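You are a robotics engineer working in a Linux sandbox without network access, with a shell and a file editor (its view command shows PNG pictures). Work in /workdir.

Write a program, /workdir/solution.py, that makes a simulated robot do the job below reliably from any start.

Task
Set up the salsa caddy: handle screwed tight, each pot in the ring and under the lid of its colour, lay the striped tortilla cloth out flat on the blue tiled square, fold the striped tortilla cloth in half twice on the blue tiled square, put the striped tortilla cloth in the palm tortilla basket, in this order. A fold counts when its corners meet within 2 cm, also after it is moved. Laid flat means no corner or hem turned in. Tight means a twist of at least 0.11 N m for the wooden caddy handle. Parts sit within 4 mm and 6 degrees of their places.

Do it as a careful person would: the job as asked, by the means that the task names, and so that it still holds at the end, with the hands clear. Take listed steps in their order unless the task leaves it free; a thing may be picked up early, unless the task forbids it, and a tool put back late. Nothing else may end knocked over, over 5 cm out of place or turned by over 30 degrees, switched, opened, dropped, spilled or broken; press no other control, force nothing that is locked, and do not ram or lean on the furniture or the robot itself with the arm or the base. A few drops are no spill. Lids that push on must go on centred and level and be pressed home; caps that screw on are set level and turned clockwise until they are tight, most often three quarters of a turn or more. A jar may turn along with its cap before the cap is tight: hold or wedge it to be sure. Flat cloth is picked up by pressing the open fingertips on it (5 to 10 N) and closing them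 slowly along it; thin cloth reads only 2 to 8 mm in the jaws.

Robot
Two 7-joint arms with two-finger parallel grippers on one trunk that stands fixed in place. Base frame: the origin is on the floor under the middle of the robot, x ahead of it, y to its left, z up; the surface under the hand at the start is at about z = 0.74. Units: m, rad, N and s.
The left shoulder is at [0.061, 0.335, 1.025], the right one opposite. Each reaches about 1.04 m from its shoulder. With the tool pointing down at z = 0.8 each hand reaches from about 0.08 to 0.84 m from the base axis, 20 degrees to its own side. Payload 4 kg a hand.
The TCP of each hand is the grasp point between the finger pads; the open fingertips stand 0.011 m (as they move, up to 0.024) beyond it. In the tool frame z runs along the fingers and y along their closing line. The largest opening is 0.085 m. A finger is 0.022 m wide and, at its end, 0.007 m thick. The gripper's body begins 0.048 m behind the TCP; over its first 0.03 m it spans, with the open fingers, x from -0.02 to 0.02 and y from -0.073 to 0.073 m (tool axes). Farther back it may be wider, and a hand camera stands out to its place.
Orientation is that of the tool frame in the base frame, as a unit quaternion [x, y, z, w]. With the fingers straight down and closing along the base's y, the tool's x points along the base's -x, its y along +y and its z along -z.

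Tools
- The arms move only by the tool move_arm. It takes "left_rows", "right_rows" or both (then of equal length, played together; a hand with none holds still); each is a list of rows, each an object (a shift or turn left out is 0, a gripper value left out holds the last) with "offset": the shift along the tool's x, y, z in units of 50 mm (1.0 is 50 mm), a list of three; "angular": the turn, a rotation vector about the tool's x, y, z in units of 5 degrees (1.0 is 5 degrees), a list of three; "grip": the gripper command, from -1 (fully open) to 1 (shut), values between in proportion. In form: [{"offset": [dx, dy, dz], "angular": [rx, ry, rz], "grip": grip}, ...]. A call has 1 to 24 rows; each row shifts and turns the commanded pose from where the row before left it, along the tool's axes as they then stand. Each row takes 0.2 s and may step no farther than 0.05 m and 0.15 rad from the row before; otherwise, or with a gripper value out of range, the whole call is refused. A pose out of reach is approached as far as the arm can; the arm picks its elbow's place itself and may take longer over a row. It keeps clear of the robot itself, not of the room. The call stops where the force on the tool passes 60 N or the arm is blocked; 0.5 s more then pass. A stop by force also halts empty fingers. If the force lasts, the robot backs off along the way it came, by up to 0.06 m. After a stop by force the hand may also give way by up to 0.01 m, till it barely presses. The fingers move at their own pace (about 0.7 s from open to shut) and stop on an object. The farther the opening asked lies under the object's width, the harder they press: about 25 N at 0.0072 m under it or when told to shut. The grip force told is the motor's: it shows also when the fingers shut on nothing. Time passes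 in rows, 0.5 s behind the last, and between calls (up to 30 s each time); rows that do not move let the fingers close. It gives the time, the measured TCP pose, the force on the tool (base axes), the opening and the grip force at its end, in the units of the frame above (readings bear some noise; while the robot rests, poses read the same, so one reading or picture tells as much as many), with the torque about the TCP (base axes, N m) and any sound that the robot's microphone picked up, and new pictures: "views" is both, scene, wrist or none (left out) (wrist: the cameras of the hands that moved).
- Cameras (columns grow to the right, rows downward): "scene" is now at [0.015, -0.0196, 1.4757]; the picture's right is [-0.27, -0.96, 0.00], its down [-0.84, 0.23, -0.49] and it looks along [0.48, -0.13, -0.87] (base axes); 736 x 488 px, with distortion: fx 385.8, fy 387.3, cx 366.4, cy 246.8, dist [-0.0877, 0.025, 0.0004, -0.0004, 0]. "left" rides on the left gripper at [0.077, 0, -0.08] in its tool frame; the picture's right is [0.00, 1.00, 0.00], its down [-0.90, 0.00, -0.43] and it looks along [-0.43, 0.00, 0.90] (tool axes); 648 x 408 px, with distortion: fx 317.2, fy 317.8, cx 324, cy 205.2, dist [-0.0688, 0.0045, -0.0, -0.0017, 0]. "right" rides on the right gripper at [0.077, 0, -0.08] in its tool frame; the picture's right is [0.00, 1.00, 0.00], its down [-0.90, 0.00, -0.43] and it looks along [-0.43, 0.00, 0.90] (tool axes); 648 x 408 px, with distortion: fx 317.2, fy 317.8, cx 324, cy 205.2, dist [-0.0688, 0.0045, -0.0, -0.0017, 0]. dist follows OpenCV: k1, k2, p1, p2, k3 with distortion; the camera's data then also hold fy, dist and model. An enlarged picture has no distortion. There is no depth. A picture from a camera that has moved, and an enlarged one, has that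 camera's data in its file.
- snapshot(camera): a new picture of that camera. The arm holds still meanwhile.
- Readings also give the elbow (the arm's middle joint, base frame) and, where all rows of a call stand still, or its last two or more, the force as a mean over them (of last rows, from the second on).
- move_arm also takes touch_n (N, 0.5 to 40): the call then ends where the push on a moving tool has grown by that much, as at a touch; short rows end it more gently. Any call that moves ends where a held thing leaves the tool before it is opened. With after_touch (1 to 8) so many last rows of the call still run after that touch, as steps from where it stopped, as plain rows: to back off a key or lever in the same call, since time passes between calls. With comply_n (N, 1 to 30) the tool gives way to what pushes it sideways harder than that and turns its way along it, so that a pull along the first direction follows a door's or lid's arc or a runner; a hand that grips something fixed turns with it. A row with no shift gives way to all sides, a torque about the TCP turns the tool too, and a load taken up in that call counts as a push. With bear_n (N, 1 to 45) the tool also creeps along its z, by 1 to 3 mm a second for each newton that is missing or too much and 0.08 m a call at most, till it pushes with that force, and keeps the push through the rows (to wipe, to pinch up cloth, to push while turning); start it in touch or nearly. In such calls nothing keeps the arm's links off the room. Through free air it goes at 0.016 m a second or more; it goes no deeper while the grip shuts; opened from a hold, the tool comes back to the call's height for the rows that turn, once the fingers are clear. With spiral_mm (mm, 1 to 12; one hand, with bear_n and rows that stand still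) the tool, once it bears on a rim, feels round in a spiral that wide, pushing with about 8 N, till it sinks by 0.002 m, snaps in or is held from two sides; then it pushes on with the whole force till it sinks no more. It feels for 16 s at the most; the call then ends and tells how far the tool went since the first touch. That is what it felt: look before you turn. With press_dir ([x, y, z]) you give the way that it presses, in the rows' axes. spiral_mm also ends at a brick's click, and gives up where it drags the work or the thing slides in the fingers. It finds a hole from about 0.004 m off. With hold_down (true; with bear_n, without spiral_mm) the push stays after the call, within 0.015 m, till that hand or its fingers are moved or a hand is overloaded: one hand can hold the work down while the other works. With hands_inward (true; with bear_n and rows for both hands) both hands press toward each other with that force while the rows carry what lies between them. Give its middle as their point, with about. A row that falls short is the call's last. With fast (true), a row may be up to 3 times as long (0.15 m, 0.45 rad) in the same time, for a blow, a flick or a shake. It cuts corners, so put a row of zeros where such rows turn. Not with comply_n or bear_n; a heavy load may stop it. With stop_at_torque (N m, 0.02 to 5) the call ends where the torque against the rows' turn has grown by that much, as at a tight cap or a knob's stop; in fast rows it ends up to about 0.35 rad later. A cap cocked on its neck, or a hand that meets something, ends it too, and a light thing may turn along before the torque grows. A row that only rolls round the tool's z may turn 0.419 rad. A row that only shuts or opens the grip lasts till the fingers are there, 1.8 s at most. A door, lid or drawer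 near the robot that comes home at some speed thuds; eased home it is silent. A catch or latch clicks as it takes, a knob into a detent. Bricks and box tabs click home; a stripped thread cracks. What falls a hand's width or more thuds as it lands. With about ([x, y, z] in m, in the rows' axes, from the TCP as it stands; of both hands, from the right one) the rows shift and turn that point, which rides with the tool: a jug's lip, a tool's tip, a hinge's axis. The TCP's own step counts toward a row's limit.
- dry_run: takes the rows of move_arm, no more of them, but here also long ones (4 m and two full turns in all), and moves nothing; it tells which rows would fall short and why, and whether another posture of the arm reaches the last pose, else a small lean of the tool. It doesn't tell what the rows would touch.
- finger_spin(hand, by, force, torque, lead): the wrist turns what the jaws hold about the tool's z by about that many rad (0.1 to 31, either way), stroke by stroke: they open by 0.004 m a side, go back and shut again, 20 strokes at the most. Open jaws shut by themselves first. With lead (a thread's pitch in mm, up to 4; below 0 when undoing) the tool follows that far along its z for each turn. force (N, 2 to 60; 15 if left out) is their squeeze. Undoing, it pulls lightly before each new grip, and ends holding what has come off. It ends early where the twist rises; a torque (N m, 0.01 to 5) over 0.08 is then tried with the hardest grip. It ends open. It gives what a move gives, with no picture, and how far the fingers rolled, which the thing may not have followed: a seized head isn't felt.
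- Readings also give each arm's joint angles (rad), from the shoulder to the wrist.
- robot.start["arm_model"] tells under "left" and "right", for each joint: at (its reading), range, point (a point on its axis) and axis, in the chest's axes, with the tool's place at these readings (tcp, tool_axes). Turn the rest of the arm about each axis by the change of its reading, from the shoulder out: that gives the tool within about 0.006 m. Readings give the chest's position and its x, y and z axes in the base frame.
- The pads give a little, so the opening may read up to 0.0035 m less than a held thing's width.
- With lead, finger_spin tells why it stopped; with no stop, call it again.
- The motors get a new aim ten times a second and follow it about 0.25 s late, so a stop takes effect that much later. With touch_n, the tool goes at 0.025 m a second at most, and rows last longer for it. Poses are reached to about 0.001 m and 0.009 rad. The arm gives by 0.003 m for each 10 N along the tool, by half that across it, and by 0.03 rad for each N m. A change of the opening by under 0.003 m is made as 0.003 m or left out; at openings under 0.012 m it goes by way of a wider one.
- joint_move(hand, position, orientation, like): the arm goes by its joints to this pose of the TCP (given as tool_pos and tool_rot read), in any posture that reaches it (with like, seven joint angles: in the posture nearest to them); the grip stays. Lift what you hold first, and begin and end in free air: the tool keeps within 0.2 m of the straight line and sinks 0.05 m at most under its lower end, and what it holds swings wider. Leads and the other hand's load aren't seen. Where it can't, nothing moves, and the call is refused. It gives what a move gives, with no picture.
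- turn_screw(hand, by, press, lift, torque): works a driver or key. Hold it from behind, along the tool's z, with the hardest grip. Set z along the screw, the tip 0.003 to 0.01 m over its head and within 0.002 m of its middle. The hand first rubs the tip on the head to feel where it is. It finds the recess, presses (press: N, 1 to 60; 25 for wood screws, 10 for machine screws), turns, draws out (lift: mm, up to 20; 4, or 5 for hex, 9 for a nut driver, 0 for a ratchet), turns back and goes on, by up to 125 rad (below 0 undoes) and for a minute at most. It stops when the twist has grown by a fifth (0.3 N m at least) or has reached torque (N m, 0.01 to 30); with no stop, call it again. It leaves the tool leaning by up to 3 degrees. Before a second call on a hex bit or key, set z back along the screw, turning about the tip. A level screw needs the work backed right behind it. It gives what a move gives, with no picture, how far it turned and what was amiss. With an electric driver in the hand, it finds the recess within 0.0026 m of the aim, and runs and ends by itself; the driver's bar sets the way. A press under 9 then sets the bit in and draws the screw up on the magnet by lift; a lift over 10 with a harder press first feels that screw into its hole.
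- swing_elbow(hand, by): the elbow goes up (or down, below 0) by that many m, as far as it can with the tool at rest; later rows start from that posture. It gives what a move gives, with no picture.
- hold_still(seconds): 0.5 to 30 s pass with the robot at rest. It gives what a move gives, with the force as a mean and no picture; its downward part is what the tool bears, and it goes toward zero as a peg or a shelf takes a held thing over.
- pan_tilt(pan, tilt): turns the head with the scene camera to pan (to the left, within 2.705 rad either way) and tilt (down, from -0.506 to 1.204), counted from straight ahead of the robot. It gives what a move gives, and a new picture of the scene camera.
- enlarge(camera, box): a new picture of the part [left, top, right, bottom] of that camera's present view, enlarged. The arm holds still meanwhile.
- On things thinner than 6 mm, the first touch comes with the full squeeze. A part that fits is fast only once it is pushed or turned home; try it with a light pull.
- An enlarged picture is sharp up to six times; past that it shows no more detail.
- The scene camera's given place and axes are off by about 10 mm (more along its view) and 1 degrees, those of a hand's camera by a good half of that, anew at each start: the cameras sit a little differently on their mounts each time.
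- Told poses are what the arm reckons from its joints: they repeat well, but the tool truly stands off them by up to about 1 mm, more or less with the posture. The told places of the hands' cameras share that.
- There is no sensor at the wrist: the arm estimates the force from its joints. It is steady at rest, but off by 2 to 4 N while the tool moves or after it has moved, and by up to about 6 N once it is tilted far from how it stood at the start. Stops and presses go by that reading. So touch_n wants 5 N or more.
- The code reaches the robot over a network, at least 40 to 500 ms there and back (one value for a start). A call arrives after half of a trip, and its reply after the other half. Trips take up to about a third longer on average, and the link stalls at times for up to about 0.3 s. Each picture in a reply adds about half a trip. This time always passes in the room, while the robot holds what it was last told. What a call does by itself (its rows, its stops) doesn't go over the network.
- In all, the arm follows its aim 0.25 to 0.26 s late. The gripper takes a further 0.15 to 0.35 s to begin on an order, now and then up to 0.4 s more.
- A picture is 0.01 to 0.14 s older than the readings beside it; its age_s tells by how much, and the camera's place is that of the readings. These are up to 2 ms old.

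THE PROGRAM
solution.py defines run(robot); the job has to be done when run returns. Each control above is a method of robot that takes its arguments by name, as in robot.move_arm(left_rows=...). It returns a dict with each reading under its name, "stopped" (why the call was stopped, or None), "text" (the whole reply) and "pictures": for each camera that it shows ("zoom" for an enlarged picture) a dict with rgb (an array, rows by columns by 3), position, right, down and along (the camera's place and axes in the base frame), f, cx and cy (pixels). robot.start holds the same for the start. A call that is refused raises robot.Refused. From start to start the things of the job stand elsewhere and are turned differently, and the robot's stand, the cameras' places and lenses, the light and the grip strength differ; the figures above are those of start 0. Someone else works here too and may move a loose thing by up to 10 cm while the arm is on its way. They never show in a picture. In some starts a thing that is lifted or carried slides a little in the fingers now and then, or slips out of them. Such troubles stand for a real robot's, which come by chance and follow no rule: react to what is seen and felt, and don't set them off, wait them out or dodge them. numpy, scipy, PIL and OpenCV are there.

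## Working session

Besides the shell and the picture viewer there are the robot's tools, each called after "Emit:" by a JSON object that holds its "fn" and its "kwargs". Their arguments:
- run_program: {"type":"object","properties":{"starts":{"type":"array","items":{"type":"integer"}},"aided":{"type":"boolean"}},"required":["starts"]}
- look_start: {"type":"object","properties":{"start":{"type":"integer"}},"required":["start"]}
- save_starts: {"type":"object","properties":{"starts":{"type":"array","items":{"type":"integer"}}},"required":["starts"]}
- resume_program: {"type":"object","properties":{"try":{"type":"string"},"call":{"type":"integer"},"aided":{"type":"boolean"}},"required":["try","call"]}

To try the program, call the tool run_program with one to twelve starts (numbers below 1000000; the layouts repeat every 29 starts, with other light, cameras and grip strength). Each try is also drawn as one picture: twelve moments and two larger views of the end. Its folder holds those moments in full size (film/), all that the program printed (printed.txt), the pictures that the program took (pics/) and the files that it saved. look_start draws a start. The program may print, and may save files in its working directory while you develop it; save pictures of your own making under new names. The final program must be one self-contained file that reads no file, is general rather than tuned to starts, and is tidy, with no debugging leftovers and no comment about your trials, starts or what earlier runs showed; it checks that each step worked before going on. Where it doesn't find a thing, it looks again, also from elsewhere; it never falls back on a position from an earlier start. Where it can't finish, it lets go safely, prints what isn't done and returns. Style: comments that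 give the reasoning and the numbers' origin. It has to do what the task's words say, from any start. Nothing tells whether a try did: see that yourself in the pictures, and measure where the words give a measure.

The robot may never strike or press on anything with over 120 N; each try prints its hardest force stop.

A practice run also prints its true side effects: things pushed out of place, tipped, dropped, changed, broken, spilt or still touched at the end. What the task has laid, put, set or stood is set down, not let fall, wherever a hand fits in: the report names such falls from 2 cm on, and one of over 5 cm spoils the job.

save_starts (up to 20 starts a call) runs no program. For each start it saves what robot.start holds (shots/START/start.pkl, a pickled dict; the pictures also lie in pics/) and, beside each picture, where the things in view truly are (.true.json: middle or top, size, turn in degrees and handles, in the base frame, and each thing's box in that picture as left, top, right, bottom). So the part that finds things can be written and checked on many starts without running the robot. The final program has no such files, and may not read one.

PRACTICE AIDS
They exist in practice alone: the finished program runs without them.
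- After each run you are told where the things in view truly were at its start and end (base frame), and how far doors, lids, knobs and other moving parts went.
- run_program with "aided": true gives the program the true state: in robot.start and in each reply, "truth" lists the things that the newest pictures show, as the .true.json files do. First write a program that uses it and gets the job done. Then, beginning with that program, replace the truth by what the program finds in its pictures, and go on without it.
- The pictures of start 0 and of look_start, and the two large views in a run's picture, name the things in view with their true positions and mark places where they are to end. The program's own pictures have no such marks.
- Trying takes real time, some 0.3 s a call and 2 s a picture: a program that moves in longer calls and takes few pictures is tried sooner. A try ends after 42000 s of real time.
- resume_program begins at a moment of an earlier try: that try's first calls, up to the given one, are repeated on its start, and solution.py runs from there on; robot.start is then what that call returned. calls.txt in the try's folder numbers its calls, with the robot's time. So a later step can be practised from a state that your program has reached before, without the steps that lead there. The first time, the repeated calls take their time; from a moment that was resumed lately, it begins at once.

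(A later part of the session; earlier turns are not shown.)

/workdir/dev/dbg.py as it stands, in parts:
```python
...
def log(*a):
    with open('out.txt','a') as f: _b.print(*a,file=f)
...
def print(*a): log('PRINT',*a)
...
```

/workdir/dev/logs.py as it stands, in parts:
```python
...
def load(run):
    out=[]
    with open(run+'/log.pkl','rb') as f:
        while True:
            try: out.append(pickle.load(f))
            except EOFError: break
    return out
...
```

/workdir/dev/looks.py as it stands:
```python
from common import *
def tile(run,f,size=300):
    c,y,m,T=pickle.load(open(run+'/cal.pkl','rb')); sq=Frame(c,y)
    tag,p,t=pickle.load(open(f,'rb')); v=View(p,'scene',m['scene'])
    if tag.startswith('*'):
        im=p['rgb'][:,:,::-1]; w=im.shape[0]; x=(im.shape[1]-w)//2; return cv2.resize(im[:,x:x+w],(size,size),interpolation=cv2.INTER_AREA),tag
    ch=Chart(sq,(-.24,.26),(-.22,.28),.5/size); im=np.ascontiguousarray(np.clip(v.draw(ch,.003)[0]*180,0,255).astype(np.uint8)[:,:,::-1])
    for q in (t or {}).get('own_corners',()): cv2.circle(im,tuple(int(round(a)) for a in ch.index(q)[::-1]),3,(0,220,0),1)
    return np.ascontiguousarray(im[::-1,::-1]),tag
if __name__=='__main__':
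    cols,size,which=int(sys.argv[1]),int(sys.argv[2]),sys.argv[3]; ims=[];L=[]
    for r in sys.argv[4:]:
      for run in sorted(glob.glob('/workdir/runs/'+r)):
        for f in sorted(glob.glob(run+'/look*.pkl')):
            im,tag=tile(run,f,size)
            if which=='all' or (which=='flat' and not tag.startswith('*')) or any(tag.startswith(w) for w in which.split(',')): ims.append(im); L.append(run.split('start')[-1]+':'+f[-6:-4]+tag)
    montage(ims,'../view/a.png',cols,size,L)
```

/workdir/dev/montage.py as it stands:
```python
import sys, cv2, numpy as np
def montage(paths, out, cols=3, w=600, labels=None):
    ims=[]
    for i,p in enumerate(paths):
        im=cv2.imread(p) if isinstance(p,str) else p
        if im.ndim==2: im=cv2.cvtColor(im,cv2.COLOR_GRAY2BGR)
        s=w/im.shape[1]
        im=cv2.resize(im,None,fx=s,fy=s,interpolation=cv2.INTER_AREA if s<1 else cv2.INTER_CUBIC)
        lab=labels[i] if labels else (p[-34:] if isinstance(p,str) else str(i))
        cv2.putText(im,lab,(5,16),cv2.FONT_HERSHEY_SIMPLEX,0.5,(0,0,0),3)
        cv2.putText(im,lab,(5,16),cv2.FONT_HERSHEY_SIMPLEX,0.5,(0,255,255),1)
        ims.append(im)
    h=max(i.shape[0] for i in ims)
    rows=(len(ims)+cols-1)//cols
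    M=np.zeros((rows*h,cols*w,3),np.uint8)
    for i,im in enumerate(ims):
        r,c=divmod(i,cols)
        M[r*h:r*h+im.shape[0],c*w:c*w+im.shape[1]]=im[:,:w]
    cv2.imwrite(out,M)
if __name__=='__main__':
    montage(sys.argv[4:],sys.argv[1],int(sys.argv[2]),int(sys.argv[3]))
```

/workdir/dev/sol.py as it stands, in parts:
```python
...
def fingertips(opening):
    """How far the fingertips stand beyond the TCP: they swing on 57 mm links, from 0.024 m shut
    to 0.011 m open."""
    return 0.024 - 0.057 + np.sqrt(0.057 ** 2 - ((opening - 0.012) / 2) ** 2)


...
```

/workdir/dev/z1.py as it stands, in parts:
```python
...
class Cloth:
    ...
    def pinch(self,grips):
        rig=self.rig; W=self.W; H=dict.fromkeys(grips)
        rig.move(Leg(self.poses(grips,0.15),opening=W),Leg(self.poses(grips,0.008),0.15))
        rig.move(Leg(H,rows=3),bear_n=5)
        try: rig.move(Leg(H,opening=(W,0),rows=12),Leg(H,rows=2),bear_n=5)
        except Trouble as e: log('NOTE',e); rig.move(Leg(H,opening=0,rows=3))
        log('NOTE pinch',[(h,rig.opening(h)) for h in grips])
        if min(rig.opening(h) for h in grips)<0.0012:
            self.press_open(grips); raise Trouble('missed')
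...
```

View /workdir/view/a.png

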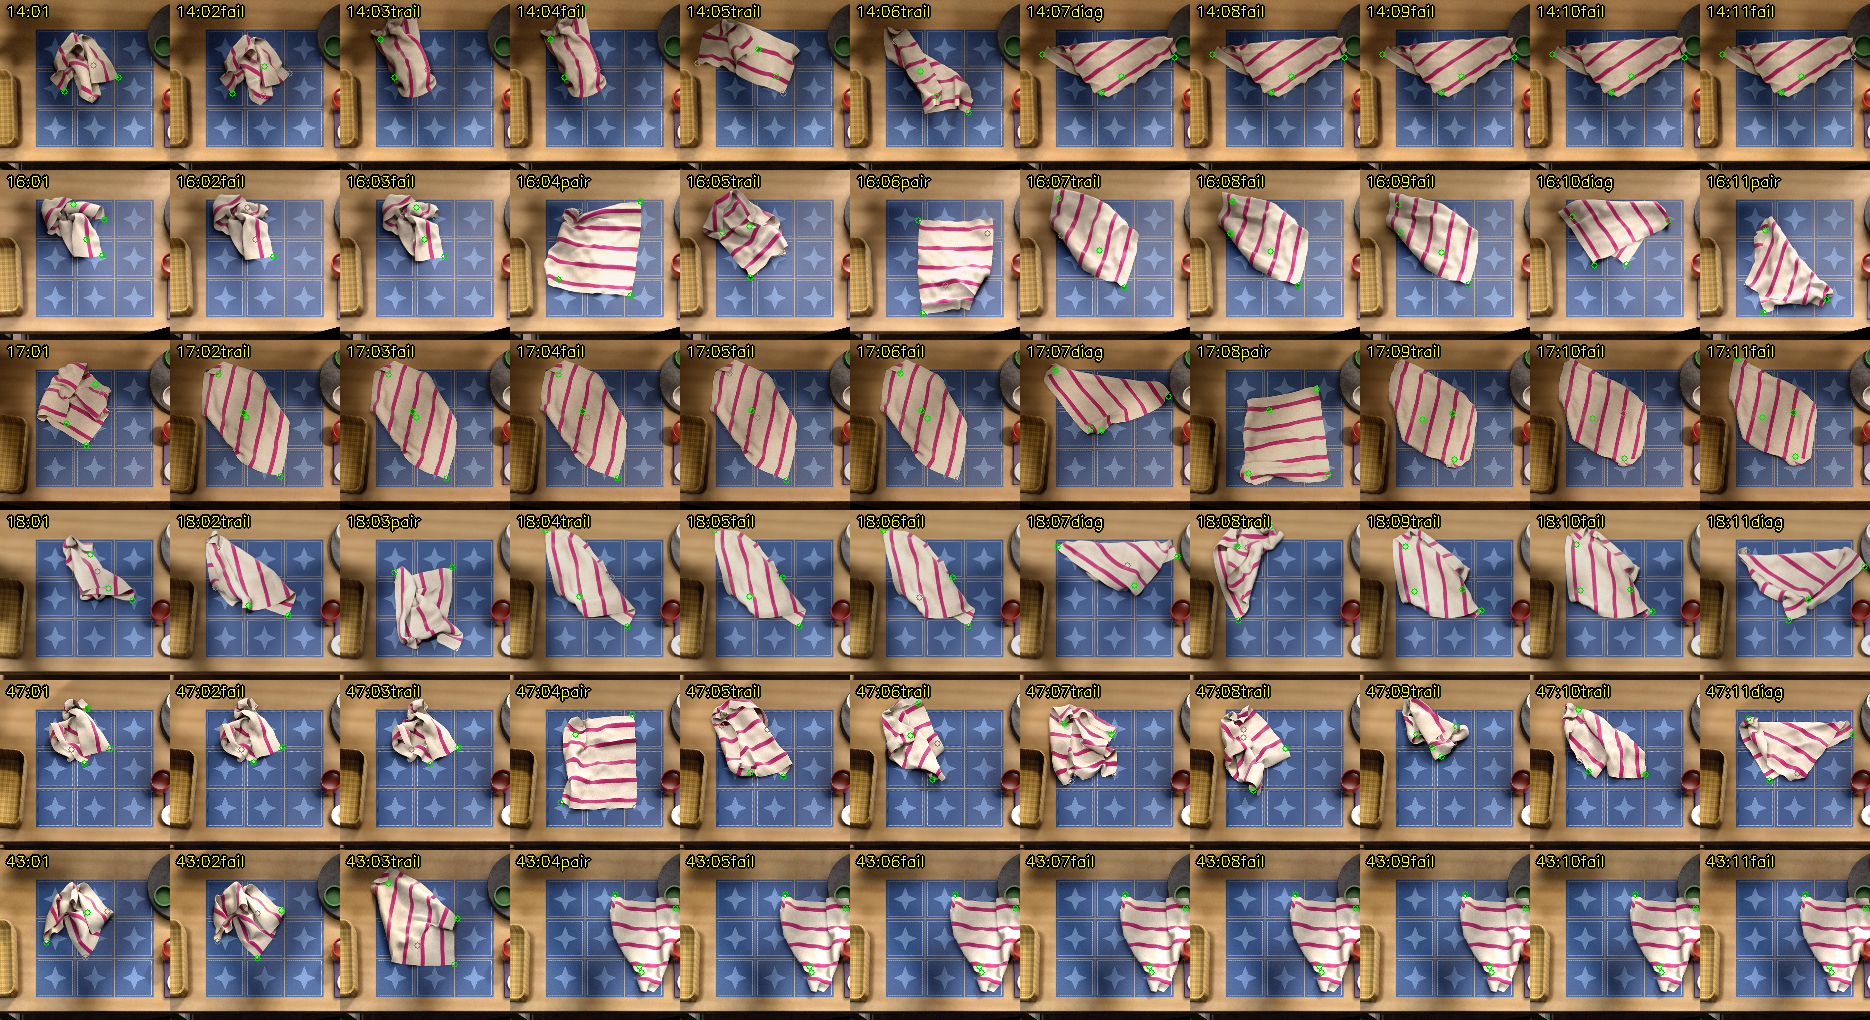

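```bash
cd /workdir/dev; python3 looks.py 7 270 all 015_start45 015_start8; cd ..; grep -h "NOTE pinch" runs/015_*/out.txt | sed 's/NOTE pinch//; s/left/L/g; s/right/R/g' | tr -d "'()[] " | tr '\n' ' '
```

```text
L,0.0032 L,0.0072,R,0.0 L,0.0016 L,0.0088 L,0.0016 L,0.002,R,0.0027 L,0.0 L,0.0 L,0.004 L,0.0,R,0.0023 L,0.0 L,0.0027,R,0.0017 L,0.0021 L,0.0017,R,0.0021 L,0.0023 L,0.0027,R,0.0 L,0.0032,R,0.0 L,0.0032,R,0.0017 L,0.0021,R,0.0027 L,0.008 L,0.0022 L,0.0015 L,0.0015,R,0.0 L,0.0,R,0.0015 L,0.0,R,0.0015 L,0.0,R,0.0015 L,0.0015,R,0.0015 L,0.0044,R,0.0019 L,0.0019 L,0.0015,R,0.0007 L,0.0015,R,0.0011 L,0.0019,R,0.003 L,0.0067 L,0.0025 L,0.002,R,0.002 L,0.0015 L,0.0,R,0.002 L,0.0008,R,0.002 L,0.0015,R,0.0025 L,0.0032 L,0.002 L,0.0015,R,0.0 L,0.0015,R,0.002 L,0.0032,R,0.002 L,0.0027 L,0.0019,R,0.0019 L,0.0019,R,0.0019 L,0.0023,R,0.0 L,0.0049,R,0.0 L,0.0023,R,0.0019 L,0.0042,R,0.0046 L,0.0056 L,0.0 L,0.0003 L,0.0 L,0.0 L,0.0 L,0.0 L,0.0 L,0.0 L,0.0 L,0.0 L,0.0 L,0.0032 L,0.0,R,0.0019 L,0.0019 L,0.0013,R,0.0024 L,0.0091 L,0.0019,R,0.0019 L,0.0019,R,0.0019 L,0.0034,R,0.0019 L,0.0019,R,0.0019 L,0.0019,R,0.0019 L,0.0053,R,0.0027 L,0.0032 L,0.0 L,0.0018 L,0.0077,R,0.0021 L,0.0024 L,0.0021 L,0.0028 L,0.0018 L,0.0021 L,0.0028 L,0.0066,R,0.0021 L,0.0028,R,0.0018 L,0.0023 L,0.0021,R,0.0021 L,0.0016,R,0.0008 L,0.0016,R,0.0 L,0.0016,R,0.0016 L,0.0021,R,0.0021 L,0.0016,R,0.0052 L,0.0023 L,0.0027 L,0.0017,R,0.0017 L,0.0 L,0.0017,R,0.0021 L,0.0008,R,0.0021 L,0.0021,R,0.0021 L,0.0021,R,0.0021 L,0.0021,R,0.0021 L,0.0032,R,0.0023 
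```

View /workdir/view/a.png

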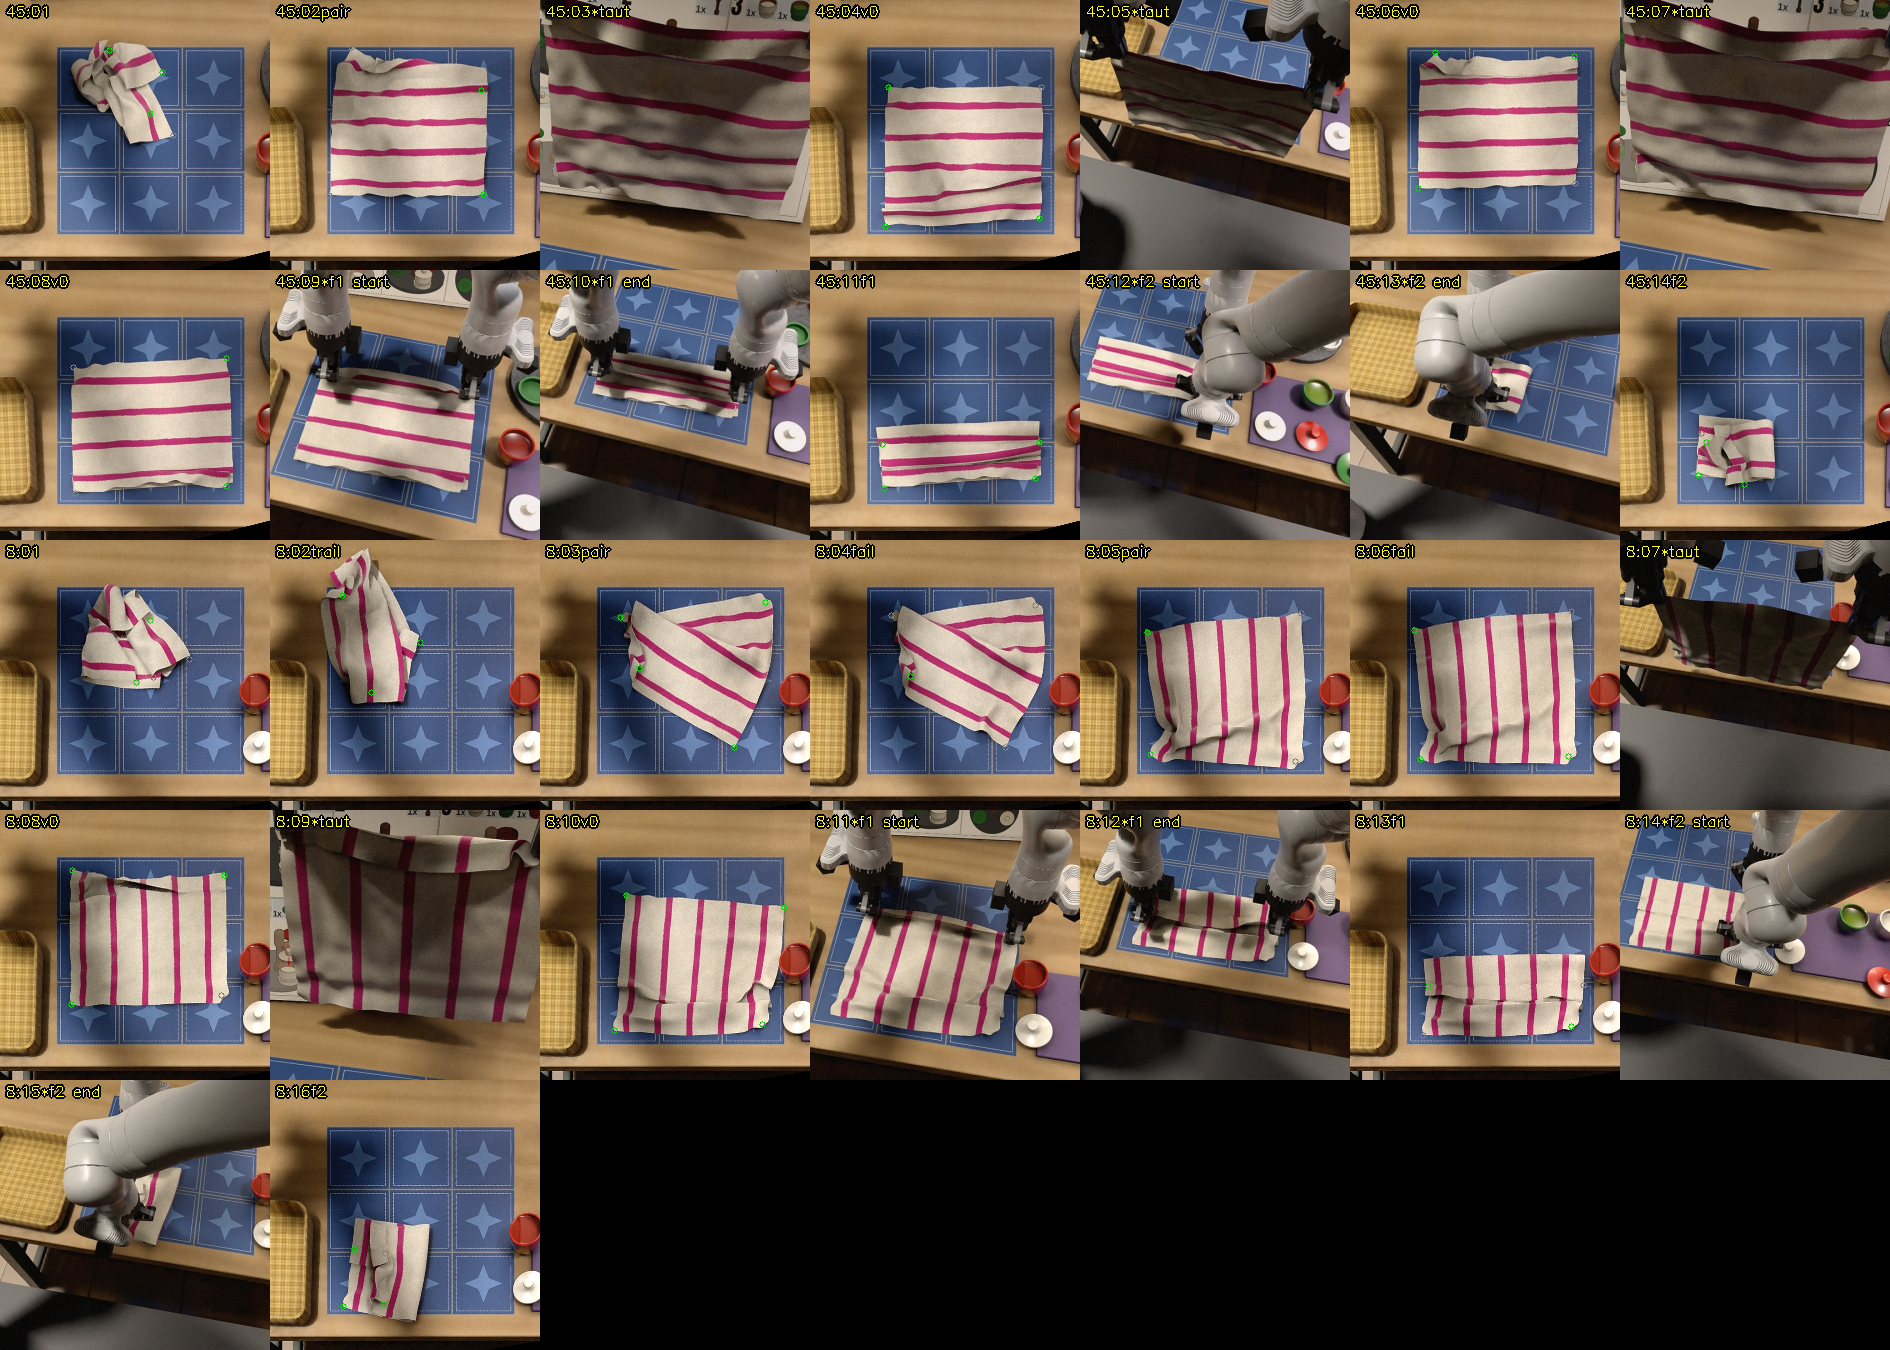

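```bash
cd /workdir/dev; cat res.py resumed.py z3.py mock.py build.py common.py; cat src/90_main.py; python3 looks.py 7 270 all 015_start53 015_start24; grep -A3 -B12 "not seen" ../runs/015_start46/out.txt | cut -c1-200 | tail -30
```

```text
"""python3 res.py RUN : writes resumed.py with that run's calibration"""
import sys,pickle,glob,numpy as np
run='/workdir/runs/'+sys.argv[1]
c,y,m,T=pickle.load(open(run+'/cal.pkl','rb'))
open('/workdir/dev/resumed.py','w').write(f'''def resumed(robot):
    rig=Rig(robot); square=Frame({c.tolist()},{y}); rig.mounts={{k:np.array(v) for k,v in { {k:v.tolist() for k,v in m.items()} }.items()}}
    keep('cal',(square.centre,square.yaw,rig.mounts,TRUTH)); rig.turn_head(square.world((0,0.05)))
    return rig,square
''')
def resumed(robot):
    rig=Rig(robot); square=Frame([0.4654268991895091, 0.029719804377063296],0.0003743733286062151); rig.mounts={k:np.array(v) for k,v in {'scene': [0.00046348666107411715, -0.0011991753450648157, 0.007975721034070698, -0.003574357894405586, 0.005195735473664434, -0.010711667101830195, -5.2272684103598894e-05, -4.860969704238059e-06, 5.939958573993941e-05], 'left': [0.004828726036705595, 0.0008436719257886691, -0.009889873667405121, 0.005648835972736027, -0.0075109027997598285, -0.003313575650758783, 0.0002178315728365332, 1.6471261461285412e-07, -0.00026891395666506267], 'right': [-0.001627865612520201, -0.0019453557124678054, -0.0026838237302333934, 0.00596693012011536, -0.007124235515132831, 0.008328387724097174, -0.00016538221235790554, 4.696255151996861e-06, -5.0441034387037977e-05]}.items()}
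    keep('cal',(square.centre,square.yaw,rig.mounts,TRUTH)); rig.turn_head(square.world((0,0.05)))
    return rig,square
import os
def press_open(rig,hands,W,n=4):
    H=dict.fromkeys(hands)
    try: rig.move(Leg(H,opening=(0.004,W),rows=6),Leg(H,rows=2),bear_n=n)
    except Trouble as e: log(e)
def run(robot):
    rig,sq=resumed(robot); c=Cloth(rig,sq,4)
    try:
      for W,F,n,b in ((0.04,6,14,.032),(0.04,10,14,.032),(0.04,3,14,.032),(0.055,7,6,.04),(0.055,7,14,.04),(0.04,16,8,.032),(0.04,7,8,.016),(0.055,7,8,.016)):
        s=c.look('W%.3f'%W); K=lambda x,y:s.farthest(np.array([x,y]))
        T={'left':K(1,1),'right':K(1,-1)}; G={};Y={}
        for h in HANDS:
            t=T[h]; e=max(t.edges,key=lambda e:-SIDE[h]*e[1]); nn=perp(e)*np.sign(perp(e)@t.inward)
            G[h]=(t.point+(0.07 if h=='left' else 0.014)*e+b*nn,pointing_down(heading(e)))
        at=lambda z:{h:within_reach(h,above(xy,z),rot,(0,0,fingertips(W)),level_jaws=True) for h,(xy,rot) in G.items()}
        rig.move(Leg(at(0.1),opening=W),Leg(at(0.005),0.15)); H=dict.fromkeys(HANDS)
        rig.move(Leg(H,rows=4),bear_n=F); z0=[(round(rig.pos(h)[2],4),rig.state[h+'_moment']) for h in HANDS]
        try: rig.move(Leg(H,opening=(W,0),rows=n),Leg(H,rows=2),bear_n=F)
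        except Trouble as e: log('NOTE',e)
        log('NOTE test',W,F,n,b,[rig.opening(h) for h in HANDS],z0,[round(rig.pos(h)[2],4) for h in HANDS]); [rig.snap(h) for h in HANDS]
        press_open(rig,HANDS,W)
      c.look('end')
    except Exception: log(_tb.format_exc())
"""Kinematics-free mock robot for catching slips in the code: replays one picture."""
import sys,pickle,numpy as np
from scipy.spatial.transform import Rotation as R
class Mock:
    class Refused(Exception): pass
    def __init__(s,run,looks):
        s.cal=pickle.load(open(run+'/cal.pkl','rb')); s.looks=[pickle.load(open(f'{run}/look{k:02d}.pkl','rb')) for k in looks]; s.i=0
        s.st={'clock':0,'stopped':None,'text':'','pictures':{'scene':s.looks[0][1]}}
        for h,y in (('left',.4),('right',-.4)):
            s.st.update({h+'_tool_pos':[.46,y,1.05],h+'_tool_rot':R.from_matrix(np.diag([1.,-1,-1])).as_quat(),h+'_ft_force':[0,0,0],h+'_moment':[0,0,0],h+'_opening':.085,h+'_finger_force':0,h+'_joint angles':[0]*7,h+'_elbow':[0,0,0]})
        s.start=dict(s.st,truth=list(s.cal[3].values())); s.yaw={'left':np.pi,'right':np.pi}
    def move_arm(s,**k):
        for h,sd in (('left',1),('right',-1)):
            p=np.array(s.st[h+'_tool_pos']); r=R.from_quat(s.st[h+'_tool_rot'])
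            for row in k.get(h+'_rows',[]):
                assert np.linalg.norm(row['offset'])<=1.0 and np.linalg.norm(row['angular'])*np.radians(5)<=.15,row
                p=p+r.apply(row['offset'])*.05; d=R.from_rotvec(np.radians(5)*np.array(row['angular'])); s.yaw[h]+=r.apply(d.as_rotvec())[2]; r=r*d
                if 'grip' in row: s.st[h+'_opening']=max(.002,(1-row['grip'])/2*.085)
            q=-sd*(s.yaw[h]-np.pi-np.arctan2(p[1]-.33*sd,p[0]-.06))
            if abs(q)>3.05: print('Q7',h,q)
            s.st[h+'_tool_pos']=p.round(4).tolist(); s.st[h+'_tool_rot']=r.as_quat(); s.st[h+'_joint angles']=[0]*6+[round(float(q),2)]
        return dict(s.st)
    def enlarge(s,**k):
        if min(s.st['left_opening'],s.st['right_opening'])>.02: s.i+=1
        tag,p,t=s.looks[min(s.i,len(s.looks))-1]; return dict(s.st,pictures={'zoom':p},truth=[t])
    def snapshot(s,camera): return dict(s.st,pictures={camera:s.looks[0][1]})
import glob,sys
def source(extra=()):
    return ''.join(open(f).read() for f in sorted(glob.glob('/workdir/dev/src/*.py'))).rstrip('\n')+'\n'+''.join('\n'+open(f).read() for f in extra)
if __name__=='__main__':
    open('/workdir/dev/sol.py','w').write(source())
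    open('/workdir/solution.py','w').write(source(sys.argv[1:]))
    compile(open('/workdir/solution.py').read(),'solution.py','exec')
import sys,time; sys.path.insert(0,'/workdir/dev')
import build; exec(build.source())
from logs import *
from montage import montage
np.set_printoptions(precision=3,suppress=True,linewidth=200)
def camname(p):
    c=p.split('_')[-1][:-4]; return 'scene' if c=='zoom' else c
def survey(run):
    c,y,m,T=pickle.load(open(run+'/cal.pkl','rb'))
    P=sorted(glob.glob(run+'/pics/*.png'))[3:]
    return Frame(c,y),[View(pic(p),camname(p),m[camname(p)]) for p in P],T
def bgr(a): return np.ascontiguousarray(np.clip(a*180,0,255).astype(np.uint8)[::-1,::-1,::-1])
SURVEYS=sorted(glob.glob('/workdir/runs/006_*'))
def crop(v,p,r,curves=(),size=240,layer=None):
    c=v.project(np.array([p]))[0]; w=r*v.focal[0]/np.linalg.norm(p-v.pos); s=size/2/w
    M=np.array([[s,0,size/2-s*c[0]],[0,s,size/2-s*c[1]]])
    src=v.picture['rgb'][:,:,::-1] if layer is None else np.dstack([np.clip(layer*300,0,255).astype(np.uint8)]*3)
    im=cv2.warpAffine(np.ascontiguousarray(src),M,(size,size),flags=cv2.INTER_CUBIC)
    for P,col in curves:
        for q in v.project(P)@M[:,:2].T+M[:,2]: cv2.circle(im,tuple(int(round(a)) for a in q),1,col,-1)
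    return im
def views_of(run,mounts=None):
    if mounts is None: mounts=pickle.load(open(run+'/cal.pkl','rb'))[2]
    P=sorted(glob.glob(run+'/pics/*.png'),key=lambda p:int(p.split('/')[-1].split('_')[0]))[3:]
    V=[]
    for p in P:
        v=View(pic(p),camname(p),mounts[camname(p)]); v.name=p.split('/')[-1][:-4]; V.append(v)
    return V
# ---------------------------------------------------------------- the job

def find_workplace(rig):
    """Find the tiled square with the head, then use its stars to calibrate all three cameras."""
    for hand in HANDS:
        rig.home(hand)
    for aim in ((0.5, 0.0), (0.5, 0.25), (0.5, -0.25), (0.8, 0.0)):
        square = find_square(rig.turn_head(np.array(aim)))
        if square:
            break
    else:
        raise Trouble("the blue tiled square was not seen")
    rig.turn_head(square.world((0, 0.05)))
    views = [rig.zoom(square.centre, 0.25)]
    for hand in HANDS:
        views += [rig.look_from(hand, square.world((x, y * SIDE[hand])), height, np.pi + turn * SIDE[hand])
                  for x, y, height, turn in ((0, 0.03, 0.4, 1.57), (0, 0.15, 0.36, 0), (0.04, 0, 0.3, 0),
                                             (0, -0.15, 0.36, 0), (0, 0, 0.4, -1.57))]
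        rig.home(hand)
    square, rig.mounts = calibrate(views, square)
    return square


def persist(step, *arguments, tries=4):
    """Run a step, which looks anew each time, until it works."""
    for left in range(tries - 1, -1, -1):
        try:
            return step(*arguments)
        except Trouble as trouble:
            print(f"{step.__name__}: {trouble}")
            if not left:
                raise
  #7 joint_move t=24.0 real=21 {'hand': 'left'} l[0] p=[0.4597, 0.3997, 1.0497] F=[0.1, 0.7, 2.1] Mz=-0.04 o=0.0851 g=0.1 q7=0.185 e=[0.1592, 0.352, 1.4329]  
  #8 joint_move t=24.9 real=22 {'hand': 'right'} r[0] p=[0.46, -0.3995, 1.0501] F=[-0.3, 1.3, -0.2] Mz=-0.09 o=0.0851 g=0.1 q7=0.18 e=[0.158, -0.353, 1.4329]  
  #9 pan_tilt t=26.2 real=24 {'pan': 0.0, 'tilt': 0.9765826229944627}  
  #10 pan_tilt t=27.9 real=26 {'pan': 0.4636476090008061, 'tilt': 0.9238301033740813}  
  #11 pan_tilt t=29.8 real=28 {'pan': -0.4636476090008061, 'tilt': 0.9238301033740813}  
  #12 pan_tilt t=31.4 real=29 {'pan': 0.0, 'tilt': 0.746456820300409}  
PRINT find_workplace: the blue tiled square was not seen
  #13 joint_move t=32.5 real=30 {'hand': 'left'} l[0] p=[0.4597, 0.3997, 1.0497] F=[0.1, 0.5, 2.1] Mz=-0.04 o=0.0851 g=0.0 q7=0.185 e=[0.1592, 0.352, 1.4329]  
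  #14 joint_move t=33.3 real=31 {'hand': 'right'} r[0] p=[0.46, -0.3995, 1.0501] F=[-0.3, 1.3, -0.2] Mz=-0.08 o=0.0851 g=0.1 q7=0.18 e=[0.158, -0.353, 1.4329]  
  #15 pan_tilt t=34.6 real=33 {'pan': 0.0, 'tilt': 0.9765826229944627}  
  #16 pan_tilt t=36.3 real=35 {'pan': 0.4636476090008061, 'tilt': 0.9238301033740813}  
  #17 pan_tilt t=38.2 real=37 {'pan': -0.4636476090008061, 'tilt': 0.9238301033740813}  
  #18 pan_tilt t=39.8 real=39 {'pan': 0.0, 'tilt': 0.746456820300409}  
PRINT find_workplace: the blue tiled square was not seen
  #19 joint_move t=40.8 real=40 {'hand': 'left'} l[0] p=[0.4597, 0.3997, 1.0497] F=[0.1, 0.6, 2.3] Mz=-0.05 o=0.0851 g=0.1 q7=0.185 e=[0.1592, 0.352, 1.4329]  
  #20 joint_move t=41.7 real=40 {'hand': 'right'} r[0] p=[0.46, -0.3995, 1.0501] F=[-0.3, 1.2, -0.2] Mz=-0.09 o=0.0851 g=0.1 q7=0.18 e=[0.158, -0.353, 1.4329]  
  #21 pan_tilt t=43.0 real=42 {'pan': 0.0, 'tilt': 0.9765826229944627}  
  #22 pan_tilt t=44.7 real=44 {'pan': 0.4636476090008061, 'tilt': 0.9238301033740813}  
  #23 pan_tilt t=46.6 real=46 {'pan': -0.4636476090008061, 'tilt': 0.9238301033740813}  
  #24 pan_tilt t=48.2 real=48 {'pan': 0.0, 'tilt': 0.746456820300409}  
PRINT find_workplace: the blue tiled square was not seen
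Traceback (most recent call last):
  File "solution.py", line 1316, in run
    square=persist(find_workplace,rig); keep('cal',(square.centre,square.yaw,rig.mounts,TRUTH))
  File "solution.py", line 1111, in persist
    return step(*arguments)
  File "solution.py", line 1095, in find_workplace
    raise Trouble("the blue tiled square was not seen")
<run_path>.Trouble: the blue tiled square was not seen
```

View /workdir/view/a.png

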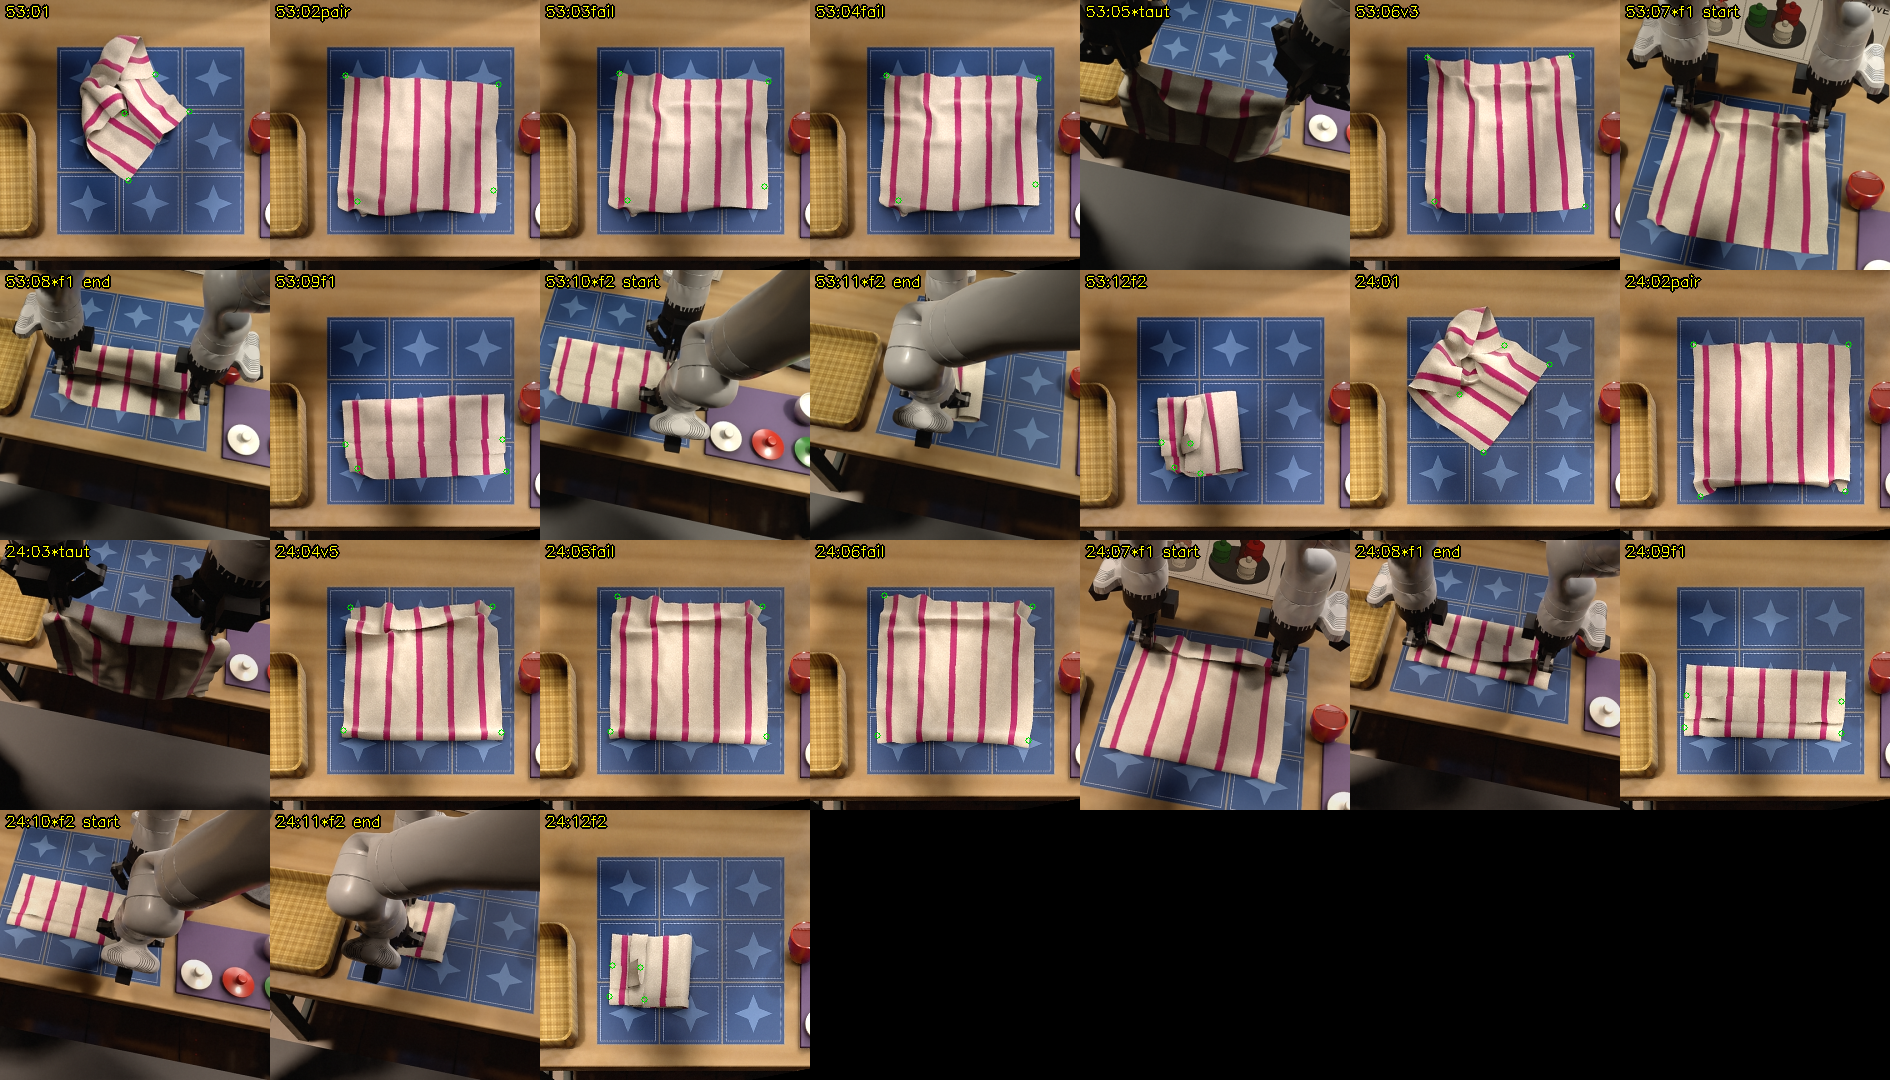

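```bash
cd /workdir/dev; cat logs.py; cat > pa.py <<'E'
from common import *
for run in sorted(glob.glob('/workdir/runs/'+sys.argv[1])):
    L=[];f=open(run+'/log.pkl','rb')
    while True:
        try: L.append(pickle.load(f))
        except EOFError: break
    L={n:r for n,_,r in L}; n=0
    for line in open(run+'/out.txt'):
        if line.startswith('  #'): n=int(line.split()[0][1:])
        if line.startswith('NOTE pinch'):
            for h,o in eval(line[10:]):
                def tip(r):
                    R=Rotation.from_quat(r[h+'_tool_rot']).as_matrix(); return (r[h+'_tool_pos'][2]+R[2,2]*fingertips(r[h+'_opening'])-.74)*1e3,R[2,1]*40,R[2,0]
                a,b=L[n-1],L[n]
                if o<0.0023: print(run[-2:],n,h[0],'%.1f'%(o*1e3),'z %.1f dz %.1f lean %.2f'%tip(a),'F',a[h+'_ft_force'][2],'| z %.1f dz %.1f lean %.2f'%tip(b),'F',b[h+'_ft_force'][2],'F0',L[n-2][h+'_ft_force'][2])
E
python3 pa.py '015_*' | sort -k4,4n | awk 'NR<=38 || NR%3==0'; grep -h "NOTE test" ../runs/01[2-4]_*/out.txt | cut -c1-60
```

```text
import pickle,json,glob,cv2,numpy as np,os
def load(run):
    out=[]
    with open(run+'/log.pkl','rb') as f:
        while True:
            try: out.append(pickle.load(f))
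            except EOFError: break
    return out
def pic(path):
    c=json.load(open(path[:-4]+'.json')); c={k:(np.array(v) if isinstance(v,list) else v) for k,v in c.items()}
    c['rgb']=cv2.imread(path)[:,:,::-1].copy(); return c
14 112 l 0.0 z 19.4 dz -0.5 lean 0.00 F 8.4 | z 18.2 dz -0.1 lean -0.00 F 2.4 F0 20.0
14 39 r 0.0 z 4.4 dz -0.1 lean -0.29 F 4.8 | z 4.4 dz -0.2 lean -0.29 F 5.2 F0 0.3
14 98 l 0.0 z 19.6 dz -0.4 lean 0.01 F 8.3 | z 18.1 dz -0.0 lean -0.00 F 6.3 F0 19.4
16 101 r 0.0 z 2.8 dz -0.1 lean -0.00 F 0.3 | z 1.1 dz -0.3 lean 0.00 F 4.3 F0 -0.7
16 110 r 0.0 z 3.3 dz -0.0 lean -0.00 F 1.1 | z 1.2 dz 0.1 lean 0.00 F 5.4 F0 0.6
16 39 l 0.0 z 4.7 dz 0.1 lean 0.28 F 2.8 | z 4.3 dz 0.0 lean 0.28 F 5.1 F0 1.7
16 48 l 0.0 z 4.6 dz 0.1 lean 0.00 F 1.3 | z 2.4 dz -0.0 lean 0.00 F 4.9 F0 0.9
17 47 r 0.0 z 5.1 dz 0.1 lean -0.00 F 0.9 | z 1.2 dz -0.0 lean 0.00 F 5.6 F0 0.0
17 56 l 0.0 z 2.1 dz 0.2 lean -0.00 F 2.8 | z 2.1 dz -0.1 lean -0.00 F 4.7 F0 -0.7
17 65 l 0.0 z 2.5 dz -0.0 lean -0.00 F 1.9 | z 2.1 dz -0.3 lean -0.00 F 4.4 F0 -0.1
17 74 l 0.0 z 2.2 dz 0.2 lean 0.00 F 2.0 | z 1.9 dz 0.1 lean 0.00 F 6.2 F0 0.3
18 118 r 0.0 z 2.8 dz 0.1 lean 0.00 F 1.3 | z 2.5 dz 0.2 lean 0.01 F 5.3 F0 0.0
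18 70 l 0.0 z 3.9 dz 0.0 lean -0.00 F 2.1 | z 0.7 dz -0.1 lean 0.00 F 6.2 F0 2.4
24 67 r 0.0 z 6.2 dz -0.3 lean -0.00 F 1.9 | z 1.6 dz -0.0 lean -0.00 F 4.4 F0 1.1
24 76 r 0.0 z 5.0 dz 0.2 lean 0.00 F 1.8 | z 1.8 dz -0.0 lean -0.00 F 4.7 F0 1.9
37 102 l 0.0 z 3.1 dz 0.0 lean 0.00 F 0.6 | z 2.4 dz -0.1 lean 0.01 F 5.5 F0 0.0
37 111 l 0.0 z 2.8 dz -0.1 lean -0.00 F 1.1 | z 2.5 dz -0.1 lean 0.00 F 6.0 F0 -0.2
37 120 l 0.0 z 3.0 dz 0.1 lean -0.00 F 2.3 | z 2.2 dz -0.0 lean 0.00 F 4.5 F0 0.1
37 129 l 0.0 z 2.2 dz -0.1 lean -0.01 F 5.6 | z 2.5 dz -0.0 lean -0.00 F 4.2 F0 0.4
37 39 l 0.0 z 1.9 dz -0.2 lean -0.01 F 2.5 | z 2.9 dz -0.2 lean -0.00 F 4.7 F0 1.2
37 57 l 0.0 z 2.5 dz -0.2 lean 0.00 F 3.6 | z 2.4 dz -0.0 lean 0.00 F 5.7 F0 0.1
37 66 l 0.0 z 2.8 dz -0.1 lean -0.01 F 2.3 | z 2.5 dz -0.1 lean -0.01 F 4.9 F0 1.5
37 75 l 0.0 z 2.5 dz 0.0 lean 0.00 F 3.4 | z 2.2 dz 0.0 lean 0.01 F 6.7 F0 -0.3
37 84 l 0.0 z 2.3 dz -0.2 lean 0.00 F 3.8 | z 2.4 dz -0.3 lean 0.00 F 5.4 F0 0.4
37 93 l 0.0 z 2.5 dz -0.1 lean -0.00 F 4.2 | z 2.3 dz -0.2 lean 0.00 F 5.5 F0 0.4
43 39 l 0.0 z 4.0 dz -0.1 lean -0.25 F 6.3 | z 4.0 dz -0.1 lean -0.25 F 5.1 F0 0.6
47 39 l 0.0 z 3.2 dz -0.3 lean 0.00 F 3.0 | z 3.0 dz -0.2 lean 0.01 F 4.7 F0 -1.0
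53 61 r 0.0 z 1.9 dz -0.1 lean 0.01 F 0.2 | z 1.6 dz -0.1 lean -0.00 F 4.9 F0 0.0
t8 61 l 0.0 z 2.6 dz 0.2 lean -0.00 F 1.3 | z 1.3 dz 0.0 lean 0.00 F 5.3 F0 0.8
37 48 l 0.3 z 2.4 dz -0.2 lean -0.01 F 5.3 | z 2.5 dz -0.3 lean -0.00 F 4.9 F0 -0.1
17 119 r 0.7 z 3.9 dz -0.1 lean 0.00 F 0.5 | z 1.5 dz -0.2 lean 0.00 F 4.3 F0 0.1
18 80 l 0.8 z 1.1 dz -0.1 lean 0.00 F 3.4 | z 1.4 dz -0.1 lean 0.00 F 2.8 F0 0.7
53 52 r 0.8 z 2.6 dz 0.0 lean 0.00 F -1.6 | z 1.7 dz -0.1 lean -0.00 F 5.8 F0 0.1
t8 83 l 0.8 z 1.9 dz -0.0 lean -0.00 F 0.8 | z 1.5 dz -0.2 lean 0.00 F 4.8 F0 0.7
17 128 r 1.1 z 3.2 dz 0.1 lean -0.01 F 1.1 | z 1.6 dz 0.1 lean -0.00 F 6.1 F0 0.8
43 56 l 1.3 z 3.8 dz -0.3 lean 0.23 F 5.1 | z 4.1 dz -0.1 lean 0.23 F 4.5 F0 -0.4
17 119 l 1.5 z 1.8 dz 0.3 lean -0.00 F 3.2 | z 1.7 dz -0.0 lean -0.00 F 4.8 F0 0.3
17 128 l 1.5 z 2.0 dz 0.3 lean -0.00 F 4.5 | z 1.7 dz 0.1 lean 0.00 F 4.9 F0 0.5
17 39 l 1.5 z 5.4 dz 0.3 lean 0.00 F 0.8 | z 1.9 dz 0.2 lean 0.01 F 4.6 F0 1.1
17 65 r 1.5 z 3.0 dz 0.1 lean -0.00 F 1.2 | z 1.2 dz 0.1 lean 0.00 F 5.2 F0 0.7
17 83 r 1.5 z 3.3 dz 0.0 lean 0.00 F 0.4 | z 1.0 dz 0.3 lean 0.00 F 4.8 F0 0.1
18 62 l 1.5 z 5.9 dz -0.2 lean 0.00 F 1.6 | z 1.9 dz 0.0 lean 0.01 F 5.1 F0 1.7
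14 69 l 1.6 z 2.2 dz -0.2 lean -0.01 F 0.8 | z 2.3 dz -0.4 lean -0.00 F 4.3 F0 0.9
53 70 l 1.6 z 5.4 dz -0.0 lean 0.00 F 2.8 | z 1.7 dz 0.0 lean 0.00 F 4.6 F0 1.1
16 119 r 1.7 z 1.1 dz 0.1 lean -0.01 F 1.5 | z 1.2 dz 0.1 lean 0.01 F 5.3 F0 0.7
t8 48 l 1.7 z 3.3 dz 0.1 lean -0.12 F 1.5 | z 2.9 dz 0.1 lean -0.12 F 1.8 F0 3.5
47 130 r 1.8 z 2.6 dz 0.1 lean 0.11 F 3.9 | z 2.8 dz 0.1 lean 0.11 F 4.9 F0 -0.4
17 110 l 1.9 z 1.7 dz -0.3 lean -0.00 F 0.7 | z 1.9 dz -0.3 lean -0.00 F -0.3 F0 2.8
24 39 l 1.9 z 2.3 dz -0.2 lean 0.08 F 4.7 | z 2.4 dz -0.2 lean 0.09 F 4.8 F0 0.5
24 53 r 1.9 z 1.3 dz -0.6 lean -0.00 F 1.6 | z 1.5 dz -0.8 lean -0.00 F 0.9 F0 2.4
43 48 l 1.9 z 1.7 dz -0.0 lean -0.00 F 1.4 | z 1.3 dz -0.0 lean -0.00 F 5.1 F0 -0.1
45 52 l 1.9 z 3.0 dz 0.2 lean -0.00 F 0.0 | z 1.4 dz 0.0 lean -0.00 F 4.0 F0 -0.3
45 80 l 1.9 z 5.7 dz 0.2 lean -0.00 F 1.3 | z 1.3 dz -0.1 lean -0.00 F 4.5 F0 1.2
45 94 r 1.9 z 4.6 dz 0.1 lean -0.00 F 1.9 | z 1.8 dz -0.1 lean -0.00 F 4.2 F0 0.5
18 127 r 2.0 z 2.6 dz 0.2 lean 0.00 F 2.0 | z 2.8 dz -0.0 lean 0.00 F 5.4 F0 0.6
18 49 r 2.0 z 5.0 dz -0.1 lean -0.23 F 1.5 | z 5.3 dz -0.1 lean -0.23 F 0.7 F0 1.1
16 132 l 2.1 z 5.2 dz 0.0 lean 0.13 F 1.6 | z 2.8 dz -0.1 lean 0.13 F 4.8 F0 2.3
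47 101 l 2.1 z 3.3 dz -0.2 lean -0.00 F 5.2 | z 3.5 dz -0.2 lean -0.00 F 3.9 F0 -0.4
47 77 l 2.1 z 1.8 dz -0.1 lean -0.01 F 5.2 | z 2.1 dz -0.3 lean 0.00 F 6.0 F0 -1.0
53 84 l 2.1 z 4.9 dz -0.2 lean 0.00 F 2.4 | z 1.8 dz -0.1 lean -0.00 F 5.2 F0 2.3
t8 106 r 2.1 z 4.8 dz -0.3 lean -0.01 F 2.7 | z 1.7 dz -0.2 lean -0.00 F 5.6 F0 1.6
t8 70 r 2.1 z 2.9 dz -0.2 lean -0.00 F 1.2 | z 2.0 dz -0.3 lean 0.00 F 4.4 F0 0.4
t8 92 r 2.1 z 3.4 dz -0.2 lean -0.00 F -0.2 | z 1.7 dz 0.2 lean 0.00 F 4.3 F0 0.9
NOTE test 0.04 6 14 0.032 [0.0019, 0.0019] [(np.float64(0.76
NOTE test 0.04 10 14 0.032 [0.003, 0.0027] [(np.float64(0.76
NOTE test 0.04 3 14 0.032 [0.0019, 0.0019] [(np.float64(0.76
NOTE test 0.055 7 6 0.04 [0.0019, 0.0027] [(np.float64(0.761
NOTE test 0.055 7 14 0.04 [0.0023, 0.003] [(np.float64(0.761
NOTE test 0.04 16 8 0.032 [0.0068, 0.0076] [(np.float64(0.76
NOTE test 0.04 7 8 0.016 [0.0019, 0.0023] [(np.float64(0.763
NOTE test 0.055 7 8 0.016 [0.0019, 0.0023] [(np.float64(0.76
```

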